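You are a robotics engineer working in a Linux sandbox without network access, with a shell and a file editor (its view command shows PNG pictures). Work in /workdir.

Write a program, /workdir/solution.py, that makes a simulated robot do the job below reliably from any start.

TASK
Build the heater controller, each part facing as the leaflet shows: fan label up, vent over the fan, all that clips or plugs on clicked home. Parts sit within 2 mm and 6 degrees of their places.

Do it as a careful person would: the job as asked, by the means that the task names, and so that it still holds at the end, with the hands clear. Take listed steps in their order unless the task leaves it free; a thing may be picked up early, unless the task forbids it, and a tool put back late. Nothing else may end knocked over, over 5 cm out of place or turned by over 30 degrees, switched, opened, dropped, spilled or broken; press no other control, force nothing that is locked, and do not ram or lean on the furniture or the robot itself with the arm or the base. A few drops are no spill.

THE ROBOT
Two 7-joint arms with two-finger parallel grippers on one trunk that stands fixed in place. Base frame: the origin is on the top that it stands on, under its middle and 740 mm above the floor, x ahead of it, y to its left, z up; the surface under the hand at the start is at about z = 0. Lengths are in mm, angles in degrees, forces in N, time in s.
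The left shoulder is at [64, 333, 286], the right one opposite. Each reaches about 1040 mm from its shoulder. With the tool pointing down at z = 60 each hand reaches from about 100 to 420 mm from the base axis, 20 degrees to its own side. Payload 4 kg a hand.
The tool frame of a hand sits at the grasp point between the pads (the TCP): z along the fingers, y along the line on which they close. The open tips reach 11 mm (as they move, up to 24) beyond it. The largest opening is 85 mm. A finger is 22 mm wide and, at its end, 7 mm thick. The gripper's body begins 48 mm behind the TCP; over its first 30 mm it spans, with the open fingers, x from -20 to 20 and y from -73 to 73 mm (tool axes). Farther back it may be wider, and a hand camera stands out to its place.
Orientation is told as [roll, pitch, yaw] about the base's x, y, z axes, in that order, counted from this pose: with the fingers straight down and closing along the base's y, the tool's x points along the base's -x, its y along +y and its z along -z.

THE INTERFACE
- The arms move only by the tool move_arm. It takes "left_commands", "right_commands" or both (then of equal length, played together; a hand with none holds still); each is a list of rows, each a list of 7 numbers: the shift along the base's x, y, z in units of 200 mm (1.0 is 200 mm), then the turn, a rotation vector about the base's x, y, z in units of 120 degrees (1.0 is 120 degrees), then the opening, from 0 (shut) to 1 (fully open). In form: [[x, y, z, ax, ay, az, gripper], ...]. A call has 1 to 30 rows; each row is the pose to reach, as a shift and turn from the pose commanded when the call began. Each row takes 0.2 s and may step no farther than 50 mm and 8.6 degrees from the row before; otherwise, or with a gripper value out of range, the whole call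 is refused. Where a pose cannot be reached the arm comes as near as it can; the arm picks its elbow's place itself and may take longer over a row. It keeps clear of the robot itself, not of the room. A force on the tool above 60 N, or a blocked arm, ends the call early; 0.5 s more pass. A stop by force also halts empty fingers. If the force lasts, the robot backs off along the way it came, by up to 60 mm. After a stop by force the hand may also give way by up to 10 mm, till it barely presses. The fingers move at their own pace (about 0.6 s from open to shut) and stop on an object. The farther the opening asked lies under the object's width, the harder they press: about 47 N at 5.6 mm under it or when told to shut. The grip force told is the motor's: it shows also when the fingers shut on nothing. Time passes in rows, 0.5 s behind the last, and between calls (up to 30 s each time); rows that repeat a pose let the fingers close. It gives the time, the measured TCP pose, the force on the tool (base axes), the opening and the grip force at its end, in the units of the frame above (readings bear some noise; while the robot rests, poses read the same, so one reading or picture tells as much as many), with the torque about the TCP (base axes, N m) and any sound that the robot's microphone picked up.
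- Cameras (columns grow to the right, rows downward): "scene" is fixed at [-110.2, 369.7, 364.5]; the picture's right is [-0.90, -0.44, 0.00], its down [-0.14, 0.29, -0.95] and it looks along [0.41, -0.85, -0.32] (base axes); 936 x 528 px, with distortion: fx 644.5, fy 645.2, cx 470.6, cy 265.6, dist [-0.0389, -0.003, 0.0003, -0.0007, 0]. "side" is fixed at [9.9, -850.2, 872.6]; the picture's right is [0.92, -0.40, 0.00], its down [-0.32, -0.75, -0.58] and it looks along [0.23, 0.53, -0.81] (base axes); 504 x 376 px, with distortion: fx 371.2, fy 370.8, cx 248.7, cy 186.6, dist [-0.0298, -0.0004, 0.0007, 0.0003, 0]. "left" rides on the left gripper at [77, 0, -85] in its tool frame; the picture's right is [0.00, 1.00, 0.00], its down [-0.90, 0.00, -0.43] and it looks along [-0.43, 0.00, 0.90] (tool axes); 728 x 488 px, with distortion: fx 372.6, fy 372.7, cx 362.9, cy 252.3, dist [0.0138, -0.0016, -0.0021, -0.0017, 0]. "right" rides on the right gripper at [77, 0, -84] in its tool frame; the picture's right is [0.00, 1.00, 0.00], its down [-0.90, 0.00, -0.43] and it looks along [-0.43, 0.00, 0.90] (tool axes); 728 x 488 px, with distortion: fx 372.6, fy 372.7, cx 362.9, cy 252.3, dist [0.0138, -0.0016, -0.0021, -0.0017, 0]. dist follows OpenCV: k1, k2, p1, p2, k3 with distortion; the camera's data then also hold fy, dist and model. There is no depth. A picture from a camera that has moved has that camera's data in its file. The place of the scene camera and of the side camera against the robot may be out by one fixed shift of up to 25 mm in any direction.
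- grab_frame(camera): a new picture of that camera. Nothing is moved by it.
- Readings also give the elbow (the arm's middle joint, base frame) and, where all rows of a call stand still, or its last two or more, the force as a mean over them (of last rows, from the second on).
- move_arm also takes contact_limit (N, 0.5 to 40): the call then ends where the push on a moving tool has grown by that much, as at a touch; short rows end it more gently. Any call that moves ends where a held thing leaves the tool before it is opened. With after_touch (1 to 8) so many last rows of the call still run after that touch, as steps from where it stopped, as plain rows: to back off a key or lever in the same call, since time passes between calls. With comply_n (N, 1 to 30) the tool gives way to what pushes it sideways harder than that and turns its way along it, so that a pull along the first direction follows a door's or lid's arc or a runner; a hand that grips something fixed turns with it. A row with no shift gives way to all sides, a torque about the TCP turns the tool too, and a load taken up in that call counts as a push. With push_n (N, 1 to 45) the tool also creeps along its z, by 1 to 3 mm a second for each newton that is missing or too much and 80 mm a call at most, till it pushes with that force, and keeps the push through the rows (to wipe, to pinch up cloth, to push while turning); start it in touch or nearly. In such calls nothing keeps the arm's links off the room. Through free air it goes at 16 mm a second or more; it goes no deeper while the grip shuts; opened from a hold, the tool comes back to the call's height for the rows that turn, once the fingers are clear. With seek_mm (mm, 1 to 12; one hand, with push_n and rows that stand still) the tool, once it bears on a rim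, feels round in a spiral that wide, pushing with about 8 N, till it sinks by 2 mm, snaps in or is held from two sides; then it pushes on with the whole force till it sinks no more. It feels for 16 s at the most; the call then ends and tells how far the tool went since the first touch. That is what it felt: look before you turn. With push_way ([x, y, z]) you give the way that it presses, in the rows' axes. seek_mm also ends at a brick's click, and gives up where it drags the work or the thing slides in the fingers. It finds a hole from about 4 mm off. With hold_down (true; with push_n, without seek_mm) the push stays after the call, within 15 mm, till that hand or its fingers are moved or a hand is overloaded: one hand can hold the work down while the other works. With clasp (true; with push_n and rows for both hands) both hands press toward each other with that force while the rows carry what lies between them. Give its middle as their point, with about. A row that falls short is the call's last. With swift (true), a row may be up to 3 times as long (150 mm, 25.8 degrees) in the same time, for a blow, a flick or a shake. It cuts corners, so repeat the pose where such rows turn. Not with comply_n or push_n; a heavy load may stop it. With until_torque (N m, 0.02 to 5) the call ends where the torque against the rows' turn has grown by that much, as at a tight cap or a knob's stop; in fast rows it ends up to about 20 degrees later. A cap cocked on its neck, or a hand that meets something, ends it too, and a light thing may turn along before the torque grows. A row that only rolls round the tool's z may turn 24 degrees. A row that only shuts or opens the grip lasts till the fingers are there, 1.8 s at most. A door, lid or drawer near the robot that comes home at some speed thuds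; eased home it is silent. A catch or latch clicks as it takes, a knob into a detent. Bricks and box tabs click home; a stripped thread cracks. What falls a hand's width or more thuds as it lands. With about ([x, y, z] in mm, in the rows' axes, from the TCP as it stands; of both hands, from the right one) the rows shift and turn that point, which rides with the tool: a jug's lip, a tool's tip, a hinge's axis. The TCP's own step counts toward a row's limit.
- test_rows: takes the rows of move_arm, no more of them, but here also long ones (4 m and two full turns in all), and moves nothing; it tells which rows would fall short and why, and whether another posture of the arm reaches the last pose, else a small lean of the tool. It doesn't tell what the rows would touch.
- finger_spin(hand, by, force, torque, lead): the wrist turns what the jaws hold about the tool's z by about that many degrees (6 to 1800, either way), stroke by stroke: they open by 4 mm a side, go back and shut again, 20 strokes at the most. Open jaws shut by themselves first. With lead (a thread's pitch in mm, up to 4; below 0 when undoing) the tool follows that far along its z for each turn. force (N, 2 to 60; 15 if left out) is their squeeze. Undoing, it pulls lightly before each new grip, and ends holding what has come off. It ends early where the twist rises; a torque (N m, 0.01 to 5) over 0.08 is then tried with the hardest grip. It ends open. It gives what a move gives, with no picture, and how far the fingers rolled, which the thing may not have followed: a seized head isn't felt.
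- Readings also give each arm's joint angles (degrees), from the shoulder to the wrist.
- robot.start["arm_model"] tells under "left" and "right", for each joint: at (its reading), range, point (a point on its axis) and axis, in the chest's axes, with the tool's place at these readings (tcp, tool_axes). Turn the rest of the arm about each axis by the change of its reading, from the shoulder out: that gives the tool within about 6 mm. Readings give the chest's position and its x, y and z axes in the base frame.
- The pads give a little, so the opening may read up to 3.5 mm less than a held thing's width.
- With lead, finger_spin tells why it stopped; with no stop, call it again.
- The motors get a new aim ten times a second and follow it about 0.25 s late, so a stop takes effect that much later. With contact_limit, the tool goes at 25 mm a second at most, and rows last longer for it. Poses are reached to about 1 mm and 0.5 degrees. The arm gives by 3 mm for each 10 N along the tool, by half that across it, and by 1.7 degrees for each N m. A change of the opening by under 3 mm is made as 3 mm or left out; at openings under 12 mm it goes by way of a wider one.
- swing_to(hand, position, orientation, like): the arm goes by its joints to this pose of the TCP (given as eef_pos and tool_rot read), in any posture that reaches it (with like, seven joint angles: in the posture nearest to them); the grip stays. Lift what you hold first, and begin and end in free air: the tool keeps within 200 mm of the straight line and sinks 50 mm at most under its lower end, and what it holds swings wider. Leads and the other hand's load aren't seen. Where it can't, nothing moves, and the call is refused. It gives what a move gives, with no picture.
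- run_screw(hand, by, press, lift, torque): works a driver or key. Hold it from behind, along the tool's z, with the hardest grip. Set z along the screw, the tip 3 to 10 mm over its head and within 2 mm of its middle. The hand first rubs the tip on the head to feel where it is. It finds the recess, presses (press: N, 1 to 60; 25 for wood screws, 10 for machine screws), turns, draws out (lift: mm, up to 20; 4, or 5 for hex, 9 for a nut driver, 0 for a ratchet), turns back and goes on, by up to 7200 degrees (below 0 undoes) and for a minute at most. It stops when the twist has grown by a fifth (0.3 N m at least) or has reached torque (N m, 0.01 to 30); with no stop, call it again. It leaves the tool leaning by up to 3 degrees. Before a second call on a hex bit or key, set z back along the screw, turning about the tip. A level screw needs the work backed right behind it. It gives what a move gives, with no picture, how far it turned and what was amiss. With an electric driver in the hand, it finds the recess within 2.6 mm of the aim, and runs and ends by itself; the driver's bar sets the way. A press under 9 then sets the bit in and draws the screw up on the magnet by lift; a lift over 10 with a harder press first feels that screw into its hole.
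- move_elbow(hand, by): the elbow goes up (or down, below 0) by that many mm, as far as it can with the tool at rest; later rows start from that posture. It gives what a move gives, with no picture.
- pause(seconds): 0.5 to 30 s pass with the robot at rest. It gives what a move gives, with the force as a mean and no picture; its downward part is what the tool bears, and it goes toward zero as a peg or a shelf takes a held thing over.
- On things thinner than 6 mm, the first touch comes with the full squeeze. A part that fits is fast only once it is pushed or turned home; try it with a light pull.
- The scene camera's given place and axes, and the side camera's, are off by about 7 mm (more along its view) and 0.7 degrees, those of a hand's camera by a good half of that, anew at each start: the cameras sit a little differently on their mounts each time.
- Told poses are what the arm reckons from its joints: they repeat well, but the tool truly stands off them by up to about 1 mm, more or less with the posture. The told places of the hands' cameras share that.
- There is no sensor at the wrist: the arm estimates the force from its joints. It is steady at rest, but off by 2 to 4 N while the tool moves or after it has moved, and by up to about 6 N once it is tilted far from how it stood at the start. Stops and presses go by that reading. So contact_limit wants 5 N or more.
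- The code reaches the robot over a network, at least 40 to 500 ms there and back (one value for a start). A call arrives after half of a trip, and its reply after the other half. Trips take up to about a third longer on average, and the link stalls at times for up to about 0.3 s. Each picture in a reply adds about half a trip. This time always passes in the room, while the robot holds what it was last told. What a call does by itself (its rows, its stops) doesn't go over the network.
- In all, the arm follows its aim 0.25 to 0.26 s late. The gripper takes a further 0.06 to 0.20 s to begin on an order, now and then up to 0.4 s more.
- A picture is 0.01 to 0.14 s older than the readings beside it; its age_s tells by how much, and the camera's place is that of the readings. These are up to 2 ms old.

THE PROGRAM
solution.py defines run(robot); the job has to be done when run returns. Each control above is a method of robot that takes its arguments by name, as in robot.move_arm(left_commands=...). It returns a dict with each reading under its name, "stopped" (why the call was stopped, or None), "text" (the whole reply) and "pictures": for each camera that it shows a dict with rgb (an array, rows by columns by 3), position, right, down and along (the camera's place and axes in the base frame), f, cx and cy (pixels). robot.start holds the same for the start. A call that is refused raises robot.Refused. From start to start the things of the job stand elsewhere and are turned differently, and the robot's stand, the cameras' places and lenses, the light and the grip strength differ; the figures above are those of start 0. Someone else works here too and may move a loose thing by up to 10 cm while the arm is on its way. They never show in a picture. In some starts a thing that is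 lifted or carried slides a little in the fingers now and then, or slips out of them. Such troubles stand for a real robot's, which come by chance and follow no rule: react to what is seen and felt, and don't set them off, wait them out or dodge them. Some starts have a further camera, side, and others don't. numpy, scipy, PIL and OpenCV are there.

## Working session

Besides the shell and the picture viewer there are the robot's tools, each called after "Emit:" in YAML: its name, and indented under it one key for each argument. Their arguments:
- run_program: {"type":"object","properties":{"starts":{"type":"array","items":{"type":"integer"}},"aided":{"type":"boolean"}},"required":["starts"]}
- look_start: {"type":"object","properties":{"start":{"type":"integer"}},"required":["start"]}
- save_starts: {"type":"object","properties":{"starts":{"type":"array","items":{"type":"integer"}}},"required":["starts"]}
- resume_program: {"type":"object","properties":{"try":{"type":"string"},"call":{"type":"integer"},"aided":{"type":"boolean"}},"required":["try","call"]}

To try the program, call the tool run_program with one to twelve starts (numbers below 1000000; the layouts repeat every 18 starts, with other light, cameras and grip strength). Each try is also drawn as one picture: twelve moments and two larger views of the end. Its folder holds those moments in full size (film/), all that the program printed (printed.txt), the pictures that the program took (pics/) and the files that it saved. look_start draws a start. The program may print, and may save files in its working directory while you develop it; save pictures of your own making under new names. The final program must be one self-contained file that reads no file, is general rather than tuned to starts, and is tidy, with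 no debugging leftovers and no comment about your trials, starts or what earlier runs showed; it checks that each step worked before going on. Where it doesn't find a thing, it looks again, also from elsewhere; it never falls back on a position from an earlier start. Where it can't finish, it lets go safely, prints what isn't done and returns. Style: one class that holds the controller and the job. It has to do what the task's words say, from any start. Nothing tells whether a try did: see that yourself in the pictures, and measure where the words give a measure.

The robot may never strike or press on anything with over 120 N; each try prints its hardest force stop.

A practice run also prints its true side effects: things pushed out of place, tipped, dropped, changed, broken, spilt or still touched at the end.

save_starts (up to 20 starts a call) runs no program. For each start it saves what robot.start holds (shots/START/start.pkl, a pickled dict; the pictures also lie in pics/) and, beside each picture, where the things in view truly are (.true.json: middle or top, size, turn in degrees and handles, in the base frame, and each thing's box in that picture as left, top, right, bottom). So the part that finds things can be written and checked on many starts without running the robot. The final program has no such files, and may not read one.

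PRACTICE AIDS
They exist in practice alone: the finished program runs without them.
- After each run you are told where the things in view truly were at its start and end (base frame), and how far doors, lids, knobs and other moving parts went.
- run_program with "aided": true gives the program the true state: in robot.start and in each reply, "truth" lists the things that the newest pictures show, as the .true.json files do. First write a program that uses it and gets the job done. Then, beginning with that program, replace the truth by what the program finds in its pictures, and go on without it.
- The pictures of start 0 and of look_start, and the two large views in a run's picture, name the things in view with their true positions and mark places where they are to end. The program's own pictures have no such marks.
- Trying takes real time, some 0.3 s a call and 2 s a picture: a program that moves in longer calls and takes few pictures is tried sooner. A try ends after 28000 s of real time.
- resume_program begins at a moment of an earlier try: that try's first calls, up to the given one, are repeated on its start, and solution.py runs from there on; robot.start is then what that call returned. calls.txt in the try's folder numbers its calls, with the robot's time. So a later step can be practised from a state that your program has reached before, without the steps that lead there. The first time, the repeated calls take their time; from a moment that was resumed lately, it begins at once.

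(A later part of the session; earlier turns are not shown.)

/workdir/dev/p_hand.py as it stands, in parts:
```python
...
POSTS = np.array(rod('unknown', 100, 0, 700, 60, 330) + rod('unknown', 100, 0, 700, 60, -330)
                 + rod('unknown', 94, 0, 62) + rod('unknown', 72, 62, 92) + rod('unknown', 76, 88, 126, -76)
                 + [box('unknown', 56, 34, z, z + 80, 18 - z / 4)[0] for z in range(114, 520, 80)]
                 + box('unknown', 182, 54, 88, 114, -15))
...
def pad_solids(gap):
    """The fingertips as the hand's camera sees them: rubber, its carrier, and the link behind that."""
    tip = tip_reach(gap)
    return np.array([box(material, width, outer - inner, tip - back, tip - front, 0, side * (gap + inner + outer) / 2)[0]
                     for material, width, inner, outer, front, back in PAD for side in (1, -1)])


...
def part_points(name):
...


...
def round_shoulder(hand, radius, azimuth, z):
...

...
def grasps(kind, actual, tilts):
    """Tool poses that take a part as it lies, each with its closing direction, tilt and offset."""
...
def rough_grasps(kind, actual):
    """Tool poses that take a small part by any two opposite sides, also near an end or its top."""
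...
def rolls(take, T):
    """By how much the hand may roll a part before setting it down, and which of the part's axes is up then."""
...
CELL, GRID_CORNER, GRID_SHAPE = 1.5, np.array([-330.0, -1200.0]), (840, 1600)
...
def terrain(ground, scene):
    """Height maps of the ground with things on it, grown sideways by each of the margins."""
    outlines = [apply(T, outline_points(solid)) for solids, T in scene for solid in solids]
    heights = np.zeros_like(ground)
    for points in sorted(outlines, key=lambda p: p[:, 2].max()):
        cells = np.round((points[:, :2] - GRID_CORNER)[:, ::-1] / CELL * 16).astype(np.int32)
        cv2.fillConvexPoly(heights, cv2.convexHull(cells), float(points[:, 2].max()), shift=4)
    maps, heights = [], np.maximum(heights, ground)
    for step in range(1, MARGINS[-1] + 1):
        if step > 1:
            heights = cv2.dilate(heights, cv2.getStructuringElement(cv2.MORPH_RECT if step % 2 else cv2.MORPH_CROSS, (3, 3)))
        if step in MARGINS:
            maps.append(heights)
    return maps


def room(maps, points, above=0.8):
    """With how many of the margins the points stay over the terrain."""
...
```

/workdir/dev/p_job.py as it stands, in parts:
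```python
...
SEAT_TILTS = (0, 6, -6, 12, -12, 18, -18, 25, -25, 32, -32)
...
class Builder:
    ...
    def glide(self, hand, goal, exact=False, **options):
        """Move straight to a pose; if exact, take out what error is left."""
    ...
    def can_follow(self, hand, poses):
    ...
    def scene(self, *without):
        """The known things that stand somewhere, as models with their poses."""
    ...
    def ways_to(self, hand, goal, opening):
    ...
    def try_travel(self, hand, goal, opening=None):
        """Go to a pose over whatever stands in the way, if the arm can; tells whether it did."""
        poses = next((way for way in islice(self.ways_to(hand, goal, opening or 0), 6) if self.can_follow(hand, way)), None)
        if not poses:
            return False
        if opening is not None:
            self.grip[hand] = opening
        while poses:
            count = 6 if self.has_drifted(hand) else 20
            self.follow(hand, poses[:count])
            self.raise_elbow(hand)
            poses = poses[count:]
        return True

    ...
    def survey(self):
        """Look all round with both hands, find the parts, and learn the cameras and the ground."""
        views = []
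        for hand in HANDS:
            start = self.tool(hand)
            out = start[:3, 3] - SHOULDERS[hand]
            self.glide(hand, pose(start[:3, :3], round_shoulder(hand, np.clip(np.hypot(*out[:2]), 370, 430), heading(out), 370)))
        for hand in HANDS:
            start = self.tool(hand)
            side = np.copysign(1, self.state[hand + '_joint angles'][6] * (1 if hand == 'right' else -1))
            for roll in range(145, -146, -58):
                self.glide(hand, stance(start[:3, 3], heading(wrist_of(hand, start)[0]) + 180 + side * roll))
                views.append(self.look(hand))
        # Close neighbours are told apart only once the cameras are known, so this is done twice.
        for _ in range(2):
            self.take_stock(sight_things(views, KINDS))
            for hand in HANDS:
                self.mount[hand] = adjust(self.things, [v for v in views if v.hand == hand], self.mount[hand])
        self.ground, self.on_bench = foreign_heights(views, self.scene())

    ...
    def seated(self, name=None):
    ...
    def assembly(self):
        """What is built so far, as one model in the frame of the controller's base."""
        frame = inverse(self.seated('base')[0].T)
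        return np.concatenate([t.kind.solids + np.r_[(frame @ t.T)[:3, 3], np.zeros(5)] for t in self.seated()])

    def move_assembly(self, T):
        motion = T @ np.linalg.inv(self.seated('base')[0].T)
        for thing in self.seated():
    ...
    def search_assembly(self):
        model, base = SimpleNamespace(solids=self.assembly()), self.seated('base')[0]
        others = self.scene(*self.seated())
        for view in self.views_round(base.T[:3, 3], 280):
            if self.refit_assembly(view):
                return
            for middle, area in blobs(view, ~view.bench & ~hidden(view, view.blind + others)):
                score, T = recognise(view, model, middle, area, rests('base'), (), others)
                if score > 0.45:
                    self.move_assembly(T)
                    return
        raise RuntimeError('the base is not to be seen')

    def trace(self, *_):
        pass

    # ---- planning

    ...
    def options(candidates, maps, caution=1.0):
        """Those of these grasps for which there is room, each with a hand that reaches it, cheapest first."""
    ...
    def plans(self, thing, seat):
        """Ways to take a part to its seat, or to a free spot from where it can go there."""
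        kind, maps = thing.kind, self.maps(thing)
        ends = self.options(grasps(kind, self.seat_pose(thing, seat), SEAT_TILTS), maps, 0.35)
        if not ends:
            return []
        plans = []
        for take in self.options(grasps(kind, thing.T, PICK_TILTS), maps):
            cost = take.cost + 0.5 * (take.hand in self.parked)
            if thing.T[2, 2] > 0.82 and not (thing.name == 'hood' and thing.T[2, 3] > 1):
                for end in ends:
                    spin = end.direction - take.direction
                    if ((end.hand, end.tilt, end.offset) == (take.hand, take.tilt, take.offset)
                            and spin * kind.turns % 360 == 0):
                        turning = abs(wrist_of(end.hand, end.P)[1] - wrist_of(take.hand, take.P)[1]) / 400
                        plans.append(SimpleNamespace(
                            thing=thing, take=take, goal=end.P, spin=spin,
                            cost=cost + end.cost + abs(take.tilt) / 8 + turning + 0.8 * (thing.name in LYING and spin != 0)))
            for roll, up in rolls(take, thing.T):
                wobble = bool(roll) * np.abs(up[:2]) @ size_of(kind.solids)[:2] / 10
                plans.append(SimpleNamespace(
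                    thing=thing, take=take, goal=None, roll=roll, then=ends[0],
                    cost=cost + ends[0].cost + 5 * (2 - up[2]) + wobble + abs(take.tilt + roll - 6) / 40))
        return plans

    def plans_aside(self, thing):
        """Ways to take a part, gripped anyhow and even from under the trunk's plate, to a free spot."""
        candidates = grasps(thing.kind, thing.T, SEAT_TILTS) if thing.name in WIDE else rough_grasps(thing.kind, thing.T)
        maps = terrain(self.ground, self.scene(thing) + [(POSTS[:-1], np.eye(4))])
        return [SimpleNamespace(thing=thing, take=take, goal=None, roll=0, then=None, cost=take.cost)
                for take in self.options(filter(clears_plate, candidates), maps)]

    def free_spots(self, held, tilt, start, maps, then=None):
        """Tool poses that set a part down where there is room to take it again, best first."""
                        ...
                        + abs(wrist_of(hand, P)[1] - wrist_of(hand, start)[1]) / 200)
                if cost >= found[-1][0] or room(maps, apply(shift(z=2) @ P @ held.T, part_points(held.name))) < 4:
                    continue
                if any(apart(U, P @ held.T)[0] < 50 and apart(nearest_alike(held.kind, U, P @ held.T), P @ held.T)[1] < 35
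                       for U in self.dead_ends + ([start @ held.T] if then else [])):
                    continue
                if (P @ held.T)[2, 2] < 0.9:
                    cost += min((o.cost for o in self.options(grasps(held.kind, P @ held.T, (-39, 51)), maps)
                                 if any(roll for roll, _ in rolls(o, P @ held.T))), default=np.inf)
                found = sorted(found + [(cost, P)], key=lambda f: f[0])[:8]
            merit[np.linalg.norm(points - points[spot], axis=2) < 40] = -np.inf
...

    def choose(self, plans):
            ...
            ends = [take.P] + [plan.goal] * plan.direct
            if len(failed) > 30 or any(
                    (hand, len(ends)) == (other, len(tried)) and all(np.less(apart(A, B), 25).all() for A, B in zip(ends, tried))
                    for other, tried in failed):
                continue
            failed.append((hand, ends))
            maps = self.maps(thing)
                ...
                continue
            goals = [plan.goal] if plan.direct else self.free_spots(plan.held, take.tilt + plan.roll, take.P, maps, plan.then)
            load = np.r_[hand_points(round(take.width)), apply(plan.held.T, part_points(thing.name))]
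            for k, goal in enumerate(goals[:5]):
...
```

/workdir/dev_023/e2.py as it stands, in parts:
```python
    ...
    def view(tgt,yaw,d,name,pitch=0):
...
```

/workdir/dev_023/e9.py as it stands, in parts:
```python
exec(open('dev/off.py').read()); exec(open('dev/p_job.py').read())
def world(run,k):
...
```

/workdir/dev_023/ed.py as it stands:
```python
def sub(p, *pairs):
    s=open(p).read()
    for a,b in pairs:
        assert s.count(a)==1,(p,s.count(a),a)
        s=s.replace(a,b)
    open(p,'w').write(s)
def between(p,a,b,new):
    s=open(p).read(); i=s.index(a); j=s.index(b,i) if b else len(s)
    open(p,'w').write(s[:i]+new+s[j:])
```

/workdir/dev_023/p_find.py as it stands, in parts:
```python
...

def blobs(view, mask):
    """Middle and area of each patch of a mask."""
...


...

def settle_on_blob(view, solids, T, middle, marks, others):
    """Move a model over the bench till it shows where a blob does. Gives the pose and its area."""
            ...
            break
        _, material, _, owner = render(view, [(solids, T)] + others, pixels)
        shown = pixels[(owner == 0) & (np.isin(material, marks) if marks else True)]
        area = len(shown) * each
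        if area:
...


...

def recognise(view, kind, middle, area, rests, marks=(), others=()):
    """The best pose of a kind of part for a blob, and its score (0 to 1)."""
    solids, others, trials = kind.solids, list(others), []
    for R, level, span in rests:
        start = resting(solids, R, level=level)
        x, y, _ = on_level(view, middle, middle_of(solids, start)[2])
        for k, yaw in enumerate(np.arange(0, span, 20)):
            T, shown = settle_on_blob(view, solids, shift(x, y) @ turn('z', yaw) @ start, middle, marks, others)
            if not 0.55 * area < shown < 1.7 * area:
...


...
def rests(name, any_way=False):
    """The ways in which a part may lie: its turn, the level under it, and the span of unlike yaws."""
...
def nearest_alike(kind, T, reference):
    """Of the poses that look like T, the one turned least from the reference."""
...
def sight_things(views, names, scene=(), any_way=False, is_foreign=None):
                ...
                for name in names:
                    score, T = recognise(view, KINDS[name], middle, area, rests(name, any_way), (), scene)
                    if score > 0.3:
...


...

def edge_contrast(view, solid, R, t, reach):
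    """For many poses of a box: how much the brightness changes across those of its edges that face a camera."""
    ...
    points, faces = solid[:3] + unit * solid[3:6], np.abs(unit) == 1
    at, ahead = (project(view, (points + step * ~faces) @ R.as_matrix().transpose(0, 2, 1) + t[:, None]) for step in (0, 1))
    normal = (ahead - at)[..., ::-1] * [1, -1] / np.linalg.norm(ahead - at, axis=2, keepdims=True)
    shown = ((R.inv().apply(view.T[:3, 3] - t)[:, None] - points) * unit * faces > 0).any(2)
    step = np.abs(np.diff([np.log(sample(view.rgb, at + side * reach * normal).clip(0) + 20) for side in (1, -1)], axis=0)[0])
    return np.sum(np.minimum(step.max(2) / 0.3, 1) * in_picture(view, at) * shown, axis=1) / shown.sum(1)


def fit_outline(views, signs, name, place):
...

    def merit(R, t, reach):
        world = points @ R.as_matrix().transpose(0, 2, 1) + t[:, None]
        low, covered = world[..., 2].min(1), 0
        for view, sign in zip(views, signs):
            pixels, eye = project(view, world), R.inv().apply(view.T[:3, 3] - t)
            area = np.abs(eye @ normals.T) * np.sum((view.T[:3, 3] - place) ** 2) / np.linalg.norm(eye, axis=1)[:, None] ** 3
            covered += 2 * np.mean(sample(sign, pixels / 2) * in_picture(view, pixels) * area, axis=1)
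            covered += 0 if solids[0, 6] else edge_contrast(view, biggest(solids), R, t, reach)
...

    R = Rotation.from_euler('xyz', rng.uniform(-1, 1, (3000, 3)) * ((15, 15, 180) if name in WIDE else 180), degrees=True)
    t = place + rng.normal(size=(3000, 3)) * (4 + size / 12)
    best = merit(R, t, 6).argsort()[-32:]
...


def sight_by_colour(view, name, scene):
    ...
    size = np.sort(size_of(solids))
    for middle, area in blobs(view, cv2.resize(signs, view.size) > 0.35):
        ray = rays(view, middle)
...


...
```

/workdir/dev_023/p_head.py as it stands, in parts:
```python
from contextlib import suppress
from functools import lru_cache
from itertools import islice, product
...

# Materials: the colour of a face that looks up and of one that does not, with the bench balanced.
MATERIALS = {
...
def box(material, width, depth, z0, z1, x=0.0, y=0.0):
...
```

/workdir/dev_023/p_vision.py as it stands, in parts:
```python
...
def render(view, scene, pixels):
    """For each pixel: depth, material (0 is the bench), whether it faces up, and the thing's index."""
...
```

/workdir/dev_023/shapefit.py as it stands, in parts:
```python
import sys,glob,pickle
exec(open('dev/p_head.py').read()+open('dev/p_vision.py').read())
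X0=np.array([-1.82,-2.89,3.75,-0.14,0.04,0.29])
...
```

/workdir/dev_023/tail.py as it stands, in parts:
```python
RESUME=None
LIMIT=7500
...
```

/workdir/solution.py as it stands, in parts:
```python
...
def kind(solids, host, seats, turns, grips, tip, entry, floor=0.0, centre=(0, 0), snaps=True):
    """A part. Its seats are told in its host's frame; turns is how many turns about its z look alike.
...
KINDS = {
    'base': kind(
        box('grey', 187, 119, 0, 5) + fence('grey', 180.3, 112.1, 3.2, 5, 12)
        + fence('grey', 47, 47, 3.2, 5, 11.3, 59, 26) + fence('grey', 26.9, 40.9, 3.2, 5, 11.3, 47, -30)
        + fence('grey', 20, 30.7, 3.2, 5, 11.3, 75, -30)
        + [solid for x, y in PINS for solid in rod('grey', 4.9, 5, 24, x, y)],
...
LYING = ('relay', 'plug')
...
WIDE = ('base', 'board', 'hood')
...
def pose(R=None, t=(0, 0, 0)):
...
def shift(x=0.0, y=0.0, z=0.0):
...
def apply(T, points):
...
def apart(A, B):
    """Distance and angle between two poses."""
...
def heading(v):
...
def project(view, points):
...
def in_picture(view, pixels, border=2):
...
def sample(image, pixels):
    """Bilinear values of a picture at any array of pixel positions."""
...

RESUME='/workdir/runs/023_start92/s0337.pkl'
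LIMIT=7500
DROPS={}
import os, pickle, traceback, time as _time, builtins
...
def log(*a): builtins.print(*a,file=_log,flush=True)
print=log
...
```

```bash
cd /workdir && cp -r dev dev_024 && cat > /tmp/e.py <<'EOF'
exec(open('dev/ed.py').read())
sub('dev/p_head.py',
("from contextlib import suppress\n", '''"""Builds the heater controller with two arms and their hand cameras.

Every part is a small model of boxes and rods. Fitting these models to pictures finds the parts, and a height map
made of them plans the grasps and the ways. Each step is checked by sight or feel and repeated if it went wrong.
"""
from contextlib import suppress
'''),
("# Materials: the colour", "# ---------------------------------------------------------------- the parts\n\n# Materials: the colour"))
s=open('dev/p_head.py').read().rstrip('\n')+'\n'; open('dev/p_head.py','w').write(s)
sub('dev/p_find.py',
("""    at, ahead = (project(view, (points + step * ~faces) @ R.as_matrix().transpose(0, 2, 1) + t[:, None]) for step in (0, 1))
""","""    at, ahead = (project(view, placed(R, t, points + step * ~faces)) for step in (0, 1))
"""),
("""    step = np.abs(np.diff([np.log(sample(view.rgb, at + side * reach * normal).clip(0) + 20) for side in (1, -1)], axis=0)[0])
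    return np.sum(np.minimum(step.max(2) / 0.3, 1) * in_picture(view, at) * shown, axis=1) / shown.sum(1)
""","""    inner, outer = (np.log(sample(view.rgb, at + side * reach * normal).clip(0) + 20) for side in (1, -1))
    step = np.minimum(np.abs(outer - inner).max(2) / 0.3, 1)
    return np.sum(step * in_picture(view, at) * shown, axis=1) / shown.sum(1)
"""),
("""def edge_contrast(""",'''def placed(R, t, points):
    """The points of a model at each of many poses."""
    return points @ R.as_matrix().transpose(0, 2, 1) + t[:, None]


def edge_contrast('''),
("        world = points @ R.as_matrix().transpose(0, 2, 1) + t[:, None]\n","        world = placed(R, t, points)\n"),
("""            area = np.abs(eye @ normals.T) * np.sum((view.T[:3, 3] - place) ** 2) / np.linalg.norm(eye, axis=1)[:, None] ** 3
""","""            scale = np.sum((view.T[:3, 3] - place) ** 2) / np.linalg.norm(eye, axis=1)[:, None] ** 3
            area = np.abs(eye @ normals.T) * scale
"""),
("""    R = Rotation.from_euler('xyz', rng.uniform(-1, 1, (3000, 3)) * ((15, 15, 180) if name in WIDE else 180), degrees=True)
""","""    angles = rng.uniform(-1, 1, (3000, 3)) * ((15, 15, 180) if name in WIDE else 180)
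    R = Rotation.from_euler('xyz', angles, degrees=True)
"""))
sub('dev/p_hand.py',
("""    return np.array([box(material, width, outer - inner, tip - back, tip - front, 0, side * (gap + inner + outer) / 2)[0]
                     for material, width, inner, outer, front, back in PAD for side in (1, -1)])
""","""    return np.concatenate([
        box(material, width, outer - inner, tip - back, tip - front, 0, side * (gap + inner + outer) / 2)
        for material, width, inner, outer, front, back in PAD for side in (1, -1)])
"""),
("""        cells = np.round((points[:, :2] - GRID_CORNER)[:, ::-1] / CELL * 16).astype(np.int32)
        cv2.fillConvexPoly(heights, cv2.convexHull(cells), float(points[:, 2].max()), shift=4)
""","""        outline = np.round((points[:, :2] - GRID_CORNER)[:, ::-1] / CELL * 16).astype(np.int32)
        cv2.fillConvexPoly(heights, cv2.convexHull(outline), float(points[:, 2].max()), shift=4)
"""),
("""            heights = cv2.dilate(heights, cv2.getStructuringElement(cv2.MORPH_RECT if step % 2 else cv2.MORPH_CROSS, (3, 3)))
""","""            shape = cv2.MORPH_RECT if step % 2 else cv2.MORPH_CROSS
            heights = cv2.dilate(heights, cv2.getStructuringElement(shape, (3, 3)))
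"""))
sub('dev/p_job.py',
("""        poses = next((way for way in islice(self.ways_to(hand, goal, opening or 0), 6) if self.can_follow(hand, way)), None)
""","""        ways = islice(self.ways_to(hand, goal, opening or 0), 6)
        poses = next((way for way in ways if self.can_follow(hand, way)), None)
"""),
("""            self.glide(hand, pose(start[:3, :3], round_shoulder(hand, np.clip(np.hypot(*out[:2]), 370, 430), heading(out), 370)))
""","""            lookout = round_shoulder(hand, np.clip(np.hypot(*out[:2]), 370, 430), heading(out), 370)
            self.glide(hand, pose(start[:3, :3], lookout))
"""),
("""                        plans.append(SimpleNamespace(
                            thing=thing, take=take, goal=end.P, spin=spin,
                            cost=cost + end.cost + abs(take.tilt) / 8 + turning + 0.8 * (thing.name in LYING and spin != 0)))
""","""                        turning += 0.8 * (thing.name in LYING and spin != 0)
                        plans.append(SimpleNamespace(thing=thing, take=take, goal=end.P, spin=spin,
                                                     cost=cost + end.cost + abs(take.tilt) / 8 + turning))
"""),
("""        candidates = grasps(thing.kind, thing.T, SEAT_TILTS) if thing.name in WIDE else rough_grasps(thing.kind, thing.T)
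        maps = terrain(self.ground, self.scene(thing) + [(POSTS[:-1], np.eye(4))])
""","""        kind = thing.kind
        candidates = grasps(kind, thing.T, SEAT_TILTS) if thing.name in WIDE else rough_grasps(kind, thing.T)
        maps = terrain(self.ground, self.scene(thing) + [(POSTS[:-1], np.eye(4))])
"""),
("""                if cost >= found[-1][0] or room(maps, apply(shift(z=2) @ P @ held.T, part_points(held.name))) < 4:
                    continue
                if any(apart(U, P @ held.T)[0] < 50 and apart(nearest_alike(held.kind, U, P @ held.T), P @ held.T)[1] < 35
                       for U in self.dead_ends + ([start @ held.T] if then else [])):
                    continue
                if (P @ held.T)[2, 2] < 0.9:
                    cost += min((o.cost for o in self.options(grasps(held.kind, P @ held.T, (-39, 51)), maps)
                                 if any(roll for roll, _ in rolls(o, P @ held.T))), default=np.inf)
""","""                T = P @ held.T
                if cost >= found[-1][0] or room(maps, apply(shift(z=2) @ T, part_points(held.name))) < 4:
                    continue
                if any(apart(U, T)[0] < 50 and apart(nearest_alike(held.kind, U, T), T)[1] < 35
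                       for U in self.dead_ends + ([start @ held.T] if then else [])):
                    continue
                if T[2, 2] < 0.9:
                    cost += min((o.cost for o in self.options(grasps(held.kind, T, (-39, 51)), maps)
                                 if any(roll for roll, _ in rolls(o, T))), default=np.inf)
"""),
("""            if len(failed) > 30 or any(
                    (hand, len(ends)) == (other, len(tried)) and all(np.less(apart(A, B), 25).all() for A, B in zip(ends, tried))
                    for other, tried in failed):
                continue
""","""            alike = [tried for other, tried in failed if other == hand and len(tried) == len(ends)]
            if len(failed) > 30 or any(np.max(list(map(apart, ends, tried))) < 25 for tried in alike):
                continue
"""),
("""            goals = [plan.goal] if plan.direct else self.free_spots(plan.held, take.tilt + plan.roll, take.P, maps, plan.then)
""","""            goals = ([plan.goal] if plan.direct
                     else self.free_spots(plan.held, take.tilt + plan.roll, take.P, maps, plan.then))
"""))
EOF
python3 /tmp/e.py && cat > dev/build.py <<'EOF'
import sys,re
src=''.join(open('/workdir/dev/p_%s.py'%n).read() for n in ('head','parts','vision','find','hand','job'))
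if not sys.argv[1:]:
    src=src.replace("    def trace(self, *_):\n        pass\n\n","")
    src=re.sub(r'^ *self\.trace\(.*\)\n','',src,flags=re.M)
    assert 'trace' not in src
for t in sys.argv[1:]:
    if t.endswith('.pkl'): src=src.replace('RESUME=None','RESUME=%r'%('/workdir/'+t))
    elif '=' in t: src=src.replace('DROPS={}','DROPS=dict(%s)'%t)
    else: src+='\n\n'+open('/workdir/dev/%s.py'%t).read()
open('/workdir/solution.py','w').write(src)
EOF
python3 dev/build.py && python3 - <<'EOF'
import ast,re
s=open('/workdir/solution.py').read(); t=ast.parse(s); L=s.split('\n')
print(len(L),'lines; long:',[i+1 for i,l in enumerate(L) if len(l)>120])
# blank-line spacing
for n in t.body:
    if isinstance(n,(ast.FunctionDef,ast.ClassDef)):
        i=min([n.lineno]+[d.lineno for d in n.decorator_list])-1; k=0
        while L[i-1-k]=='' : k+=1
        if k!=2 and not L[i-1-k].startswith('# ---'): print('blank',k,n.name)
for i,l in enumerate(L):
    if l.startswith('# ---'):
        k=0
        while L[i-1-k]=='': k+=1
        print(k,l)
names={n.name for n in ast.walk(t) if isinstance(n,(ast.FunctionDef,ast.ClassDef))}|{x.id for n in t.body if isinstance(n,ast.Assign) for x in ast.walk(n) if isinstance(x,ast.Name) and isinstance(x.ctx,ast.Store)}
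print('unused',[n for n in names if len(re.findall(r'\b%s\b'%n,s))<2])
for f in ast.walk(t):
    if isinstance(f,ast.FunctionDef):
        st={x.id for x in ast.walk(f) if isinstance(x,ast.Name) and isinstance(x.ctx,ast.Store)}|{a.arg for a in f.args.args}
        ld={x.id for x in ast.walk(f) if isinstance(x,ast.Name) and isinstance(x.ctx,ast.Load)}
        if st-ld-{'_','self'}: print(f.name,st-ld-{'_','self'})
EOF
```

```text
1973 lines; long: []
1 # ---------------------------------------------------------------- the parts
0 # ---------------------------------------------------------------- geometry
2 # ---------------------------------------------------------------- pictures
1 # ---------------------------------------------------------------- the robot's shape and reach
2 # ---------------------------------------------------------------- the lie of the land
2 # ---------------------------------------------------------------- the job
unused ['__init__']
blobs {'view'}
```

```bash
cd /workdir && cat > /tmp/e.py <<'EOF'
exec(open('dev/ed.py').read())
sub('dev/p_find.py',
("def blobs(view, mask):","def blobs(mask):"),
("blobs(view, ~view.bench","blobs(~view.bench"),
("blobs(view, cv2.resize","blobs(cv2.resize"),
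("def settle_on_blob(view, solids, T, middle, marks, others):","def settle_on_blob(view, solids, T, middle, others):"),
("""        _, material, _, owner = render(view, [(solids, T)] + others, pixels)
        shown = pixels[(owner == 0) & (np.isin(material, marks) if marks else True)]
""","""        shown = pixels[render(view, [(solids, T)] + others, pixels)[3] == 0]
"""),
("""def recognise(view, kind, middle, area, rests, marks=(), others=()):
    \"\"\"The best pose of a kind of part for a blob, and its score (0 to 1).\"\"\"
    solids, others, trials = kind.solids, list(others), []
    for R, level, span in rests:
""","""def recognise(view, solids, middle, area, ways, others):
    \"\"\"The score (0 to 1) and the best pose of a model for a blob, of these ways to lie.\"\"\"
    others, trials = list(others), []
    for R, level, span in ways:
"""),
("@ start, middle, marks, others)","@ start, middle, others)"),
("recognise(view, KINDS[name], middle, area, rests(name, any_way), (), scene)","recognise(view, KINDS[name].solids, middle, area, rests(name, any_way), scene)"))
sub('dev/p_job.py',
("model, base = SimpleNamespace(solids=self.assembly()), self.seated('base')[0]","solids, base = self.assembly(), self.seated('base')[0]"),
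("blobs(view, ~view.bench","blobs(~view.bench"),
("recognise(view, model, middle, area, rests('base'), (), others)","recognise(view, solids, middle, area, rests('base'), others)"))
s=open('dev/p_vision.py').read(); open('dev/p_vision.py','w').write('\n\n'+s.lstrip('\n'))
s=open('dev/p_hand.py').read(); open('dev/p_hand.py','w').write('\n\n'+s.lstrip('\n'))
EOF
python3 /tmp/e.py && python3 dev/build.py && python3 - <<'EOF'
import re
s=open('/workdir/solution.py').read()
print([m.start() for m in re.finditer(r'\n\n\n\n',s)], [i+1 for i,l in enumerate(s.split('\n')) if len(l)>120 or l!=l.rstrip()])
EOF
grep -n "blobs(\|recognise(" solution.py dev/off.py; cat dev/off.py | head -30; (timeout 500 python3 dev/dry.py 0 3 > /tmp/d1.txt 2>&1 & timeout 500 python3 dev/dry.py 8 10 > /tmp/d2.txt 2>&1; wait; cat /tmp/d1.txt /tmp/d2.txt)
```

```text
[] []
solution.py:513:def blobs(mask):
solution.py:560:def recognise(view, solids, middle, area, ways, others):
solution.py:670:        for middle, area in blobs(~view.bench & ~hidden(view, view.blind + list(scene), 3 + 4 * any_way)):
solution.py:673:                    score, T = recognise(view, KINDS[name].solids, middle, area, rests(name, any_way), scene)
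solution.py:766:    for middle, area in blobs(cv2.resize(signs, view.size) > 0.35):
solution.py:1578:            for middle, area in blobs(~view.bench & ~hidden(view, view.blind + others)):
solution.py:1579:                score, T = recognise(view, solids, middle, area, rests('base'), others)
import sys,glob,pickle,json,time
exec(''.join(open('dev/p_%s.py'%n).read() for n in ('head','parts','vision','find','hand')))
NAMES={'controller base':'base','controller board':'board','cooling fan':'fan','power module':'power','humidity sensor':'sensor','board spacer':'spacer'}
def truth(l):
    out=[]
    for f in glob.glob(f'shots/{l%18}/pics/*.true.json'):
        for t in json.load(open(f))['things']:
            if not any(t['name']==o['name'] and np.allclose(t['centre'],o['centre'],atol=2) for o in out): out.append(t)
    return out
if 0:
    import collections
    print(collections.Counter(t['name'] for l in range(18) for t in truth(l)))
    for l in range(18):
        s=pickle.load(open(f'shots/{l}/start.pkl','rb'))
        print(l,s['left_eef_pos'],s['left_tool_rot'][2],s['right_eef_pos'],s['right_tool_rot'][2],list(s['pictures']),[np.round(s['pictures'][c]['position']).tolist() for c in ('scene','side') if c in s['pictures']])
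NOM=twist(np.r_[77,0,-84.5,-19.983,-20.003,88.43])
STARTS=[0,1,2,3,4,6,8,10,12,14]
def toolT(rd,h): return pose(Rotation.from_euler('xyz',rd[h+'_tool_rot'],degrees=True).as_matrix()@np.diag([-1.,1,-1]),rd[h+'_eef_pos'])
def told(p): return pose(np.array([p['right'],p['down'],p['along']]).T,p['position'])
def tile(ims,cols,out='/tmp/a.png'):
    ims=[np.dstack([i]*3) if i.ndim==2 else i for i in ims]
    h=max(i.shape[0] for i in ims);w=max(i.shape[1] for i in ims)
    W=np.zeros((h*((len(ims)+cols-1)//cols),w*cols,3),np.uint8)
    for k,i in enumerate(ims): W[k//cols*h:k//cols*h+i.shape[0],k%cols*w:k%cols*w+i.shape[1]]=np.clip(i,0,255)
    cv2.imwrite(out,W[...,::-1])
def raw(n):
    s=pickle.load(open(f'shots/{n}/start.pkl','rb')); out=[]
    for h in('left','right'):
        for f in sorted(glob.glob(f'runs/006_start{n}/sv_{h}?.pkl')):
            p=pickle.load(open(f,'rb')); out.append((h,p,p['reading']))
0: [l90] spa:r(1) [r-90] spa:l(2) spa:l18(4) spa:l18(4) [l90] boa:r(1) cli:r(0) cli:r-6(2) cli:r-12(3) cli:r-32(6) [r-90] rel:r>0(11) rel:r-39>90(7) rel:r(0) [r-90] rel:l18>0(12) rel:l>0(11) [l90] rel:r-39>90(9) rel:r(2) rad:r(1) plu:r-45>90(8) plu:r(1) fan:r(0) sen:r-18(3) pow:r(1) hoo:r(0) dis:r(1) kno:r-6(2) kno:r-12(2)  sim 513 real 11
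3: [l90] spa:r(1) spa:r(1) [r-90] spa:l-12(3) spa:l-6(2) boa:l-6(2) cli:l(1) cli:l(0) [l90] cli:r(1) cli:r(1) [r-90] rel:l-45>90(8) rel:l(0) rel:l>0(11) rel:l-45>90(8) rel:l(2) rad:l-6(4) [l90] plu:r-39>90(8) plu:r(1) fan:r(0) sen:r(0) [r-90] pow:l-12(5) [l90] hoo:r(1) dis:r(0) kno:r(0) kno:r-6(1)  sim 547 real 15
8: [l90] [r25] spa:l(1) spa:l(1) spa:l(1) [l90] spa:r12(4) boa:r(0) [r25] cli:l(1) cli:l(1) cli:l(1) cli:l(0) rel:l-45>90(7) rel:l(0) rel:l-39>90(8) rel:l6(2) [l90] rad:r(2) plu:r45>-90(8) plu:r>0(6) plu:r(2) fan:r(0) sen:r(0) pow:r(0) hoo:r(1) [r25] dis:l(1) [l90] kno:r(1) kno:r(0)  sim 436 real 13
10: [l90] spa:r-6(3) spa:r-12(3) [r-90] spa:l(1) spa:l6(2) [l90] boa:r(1) cli:r-6(2) cli:r(0) [r-90] cli:l(1) [l90] cli:r-25(5) rel:r-45>90(7) rel:r(0) rel:r45>-90(9) rel:r(2) rad:r51>0(8) rad:r(1) plu:r45>-90(8) plu:r(2) fan:r-32(6) sen:r(0) pow:r(0) hoo:r(1) dis:r(1) kno:r(1) kno:r-18(3)  sim 505 real 10
```

```bash
cd /workdir && python3 dev/build.py tail && python3 -c "import ast;ast.parse(open('solution.py').read())"
```

```text
(no output)
```

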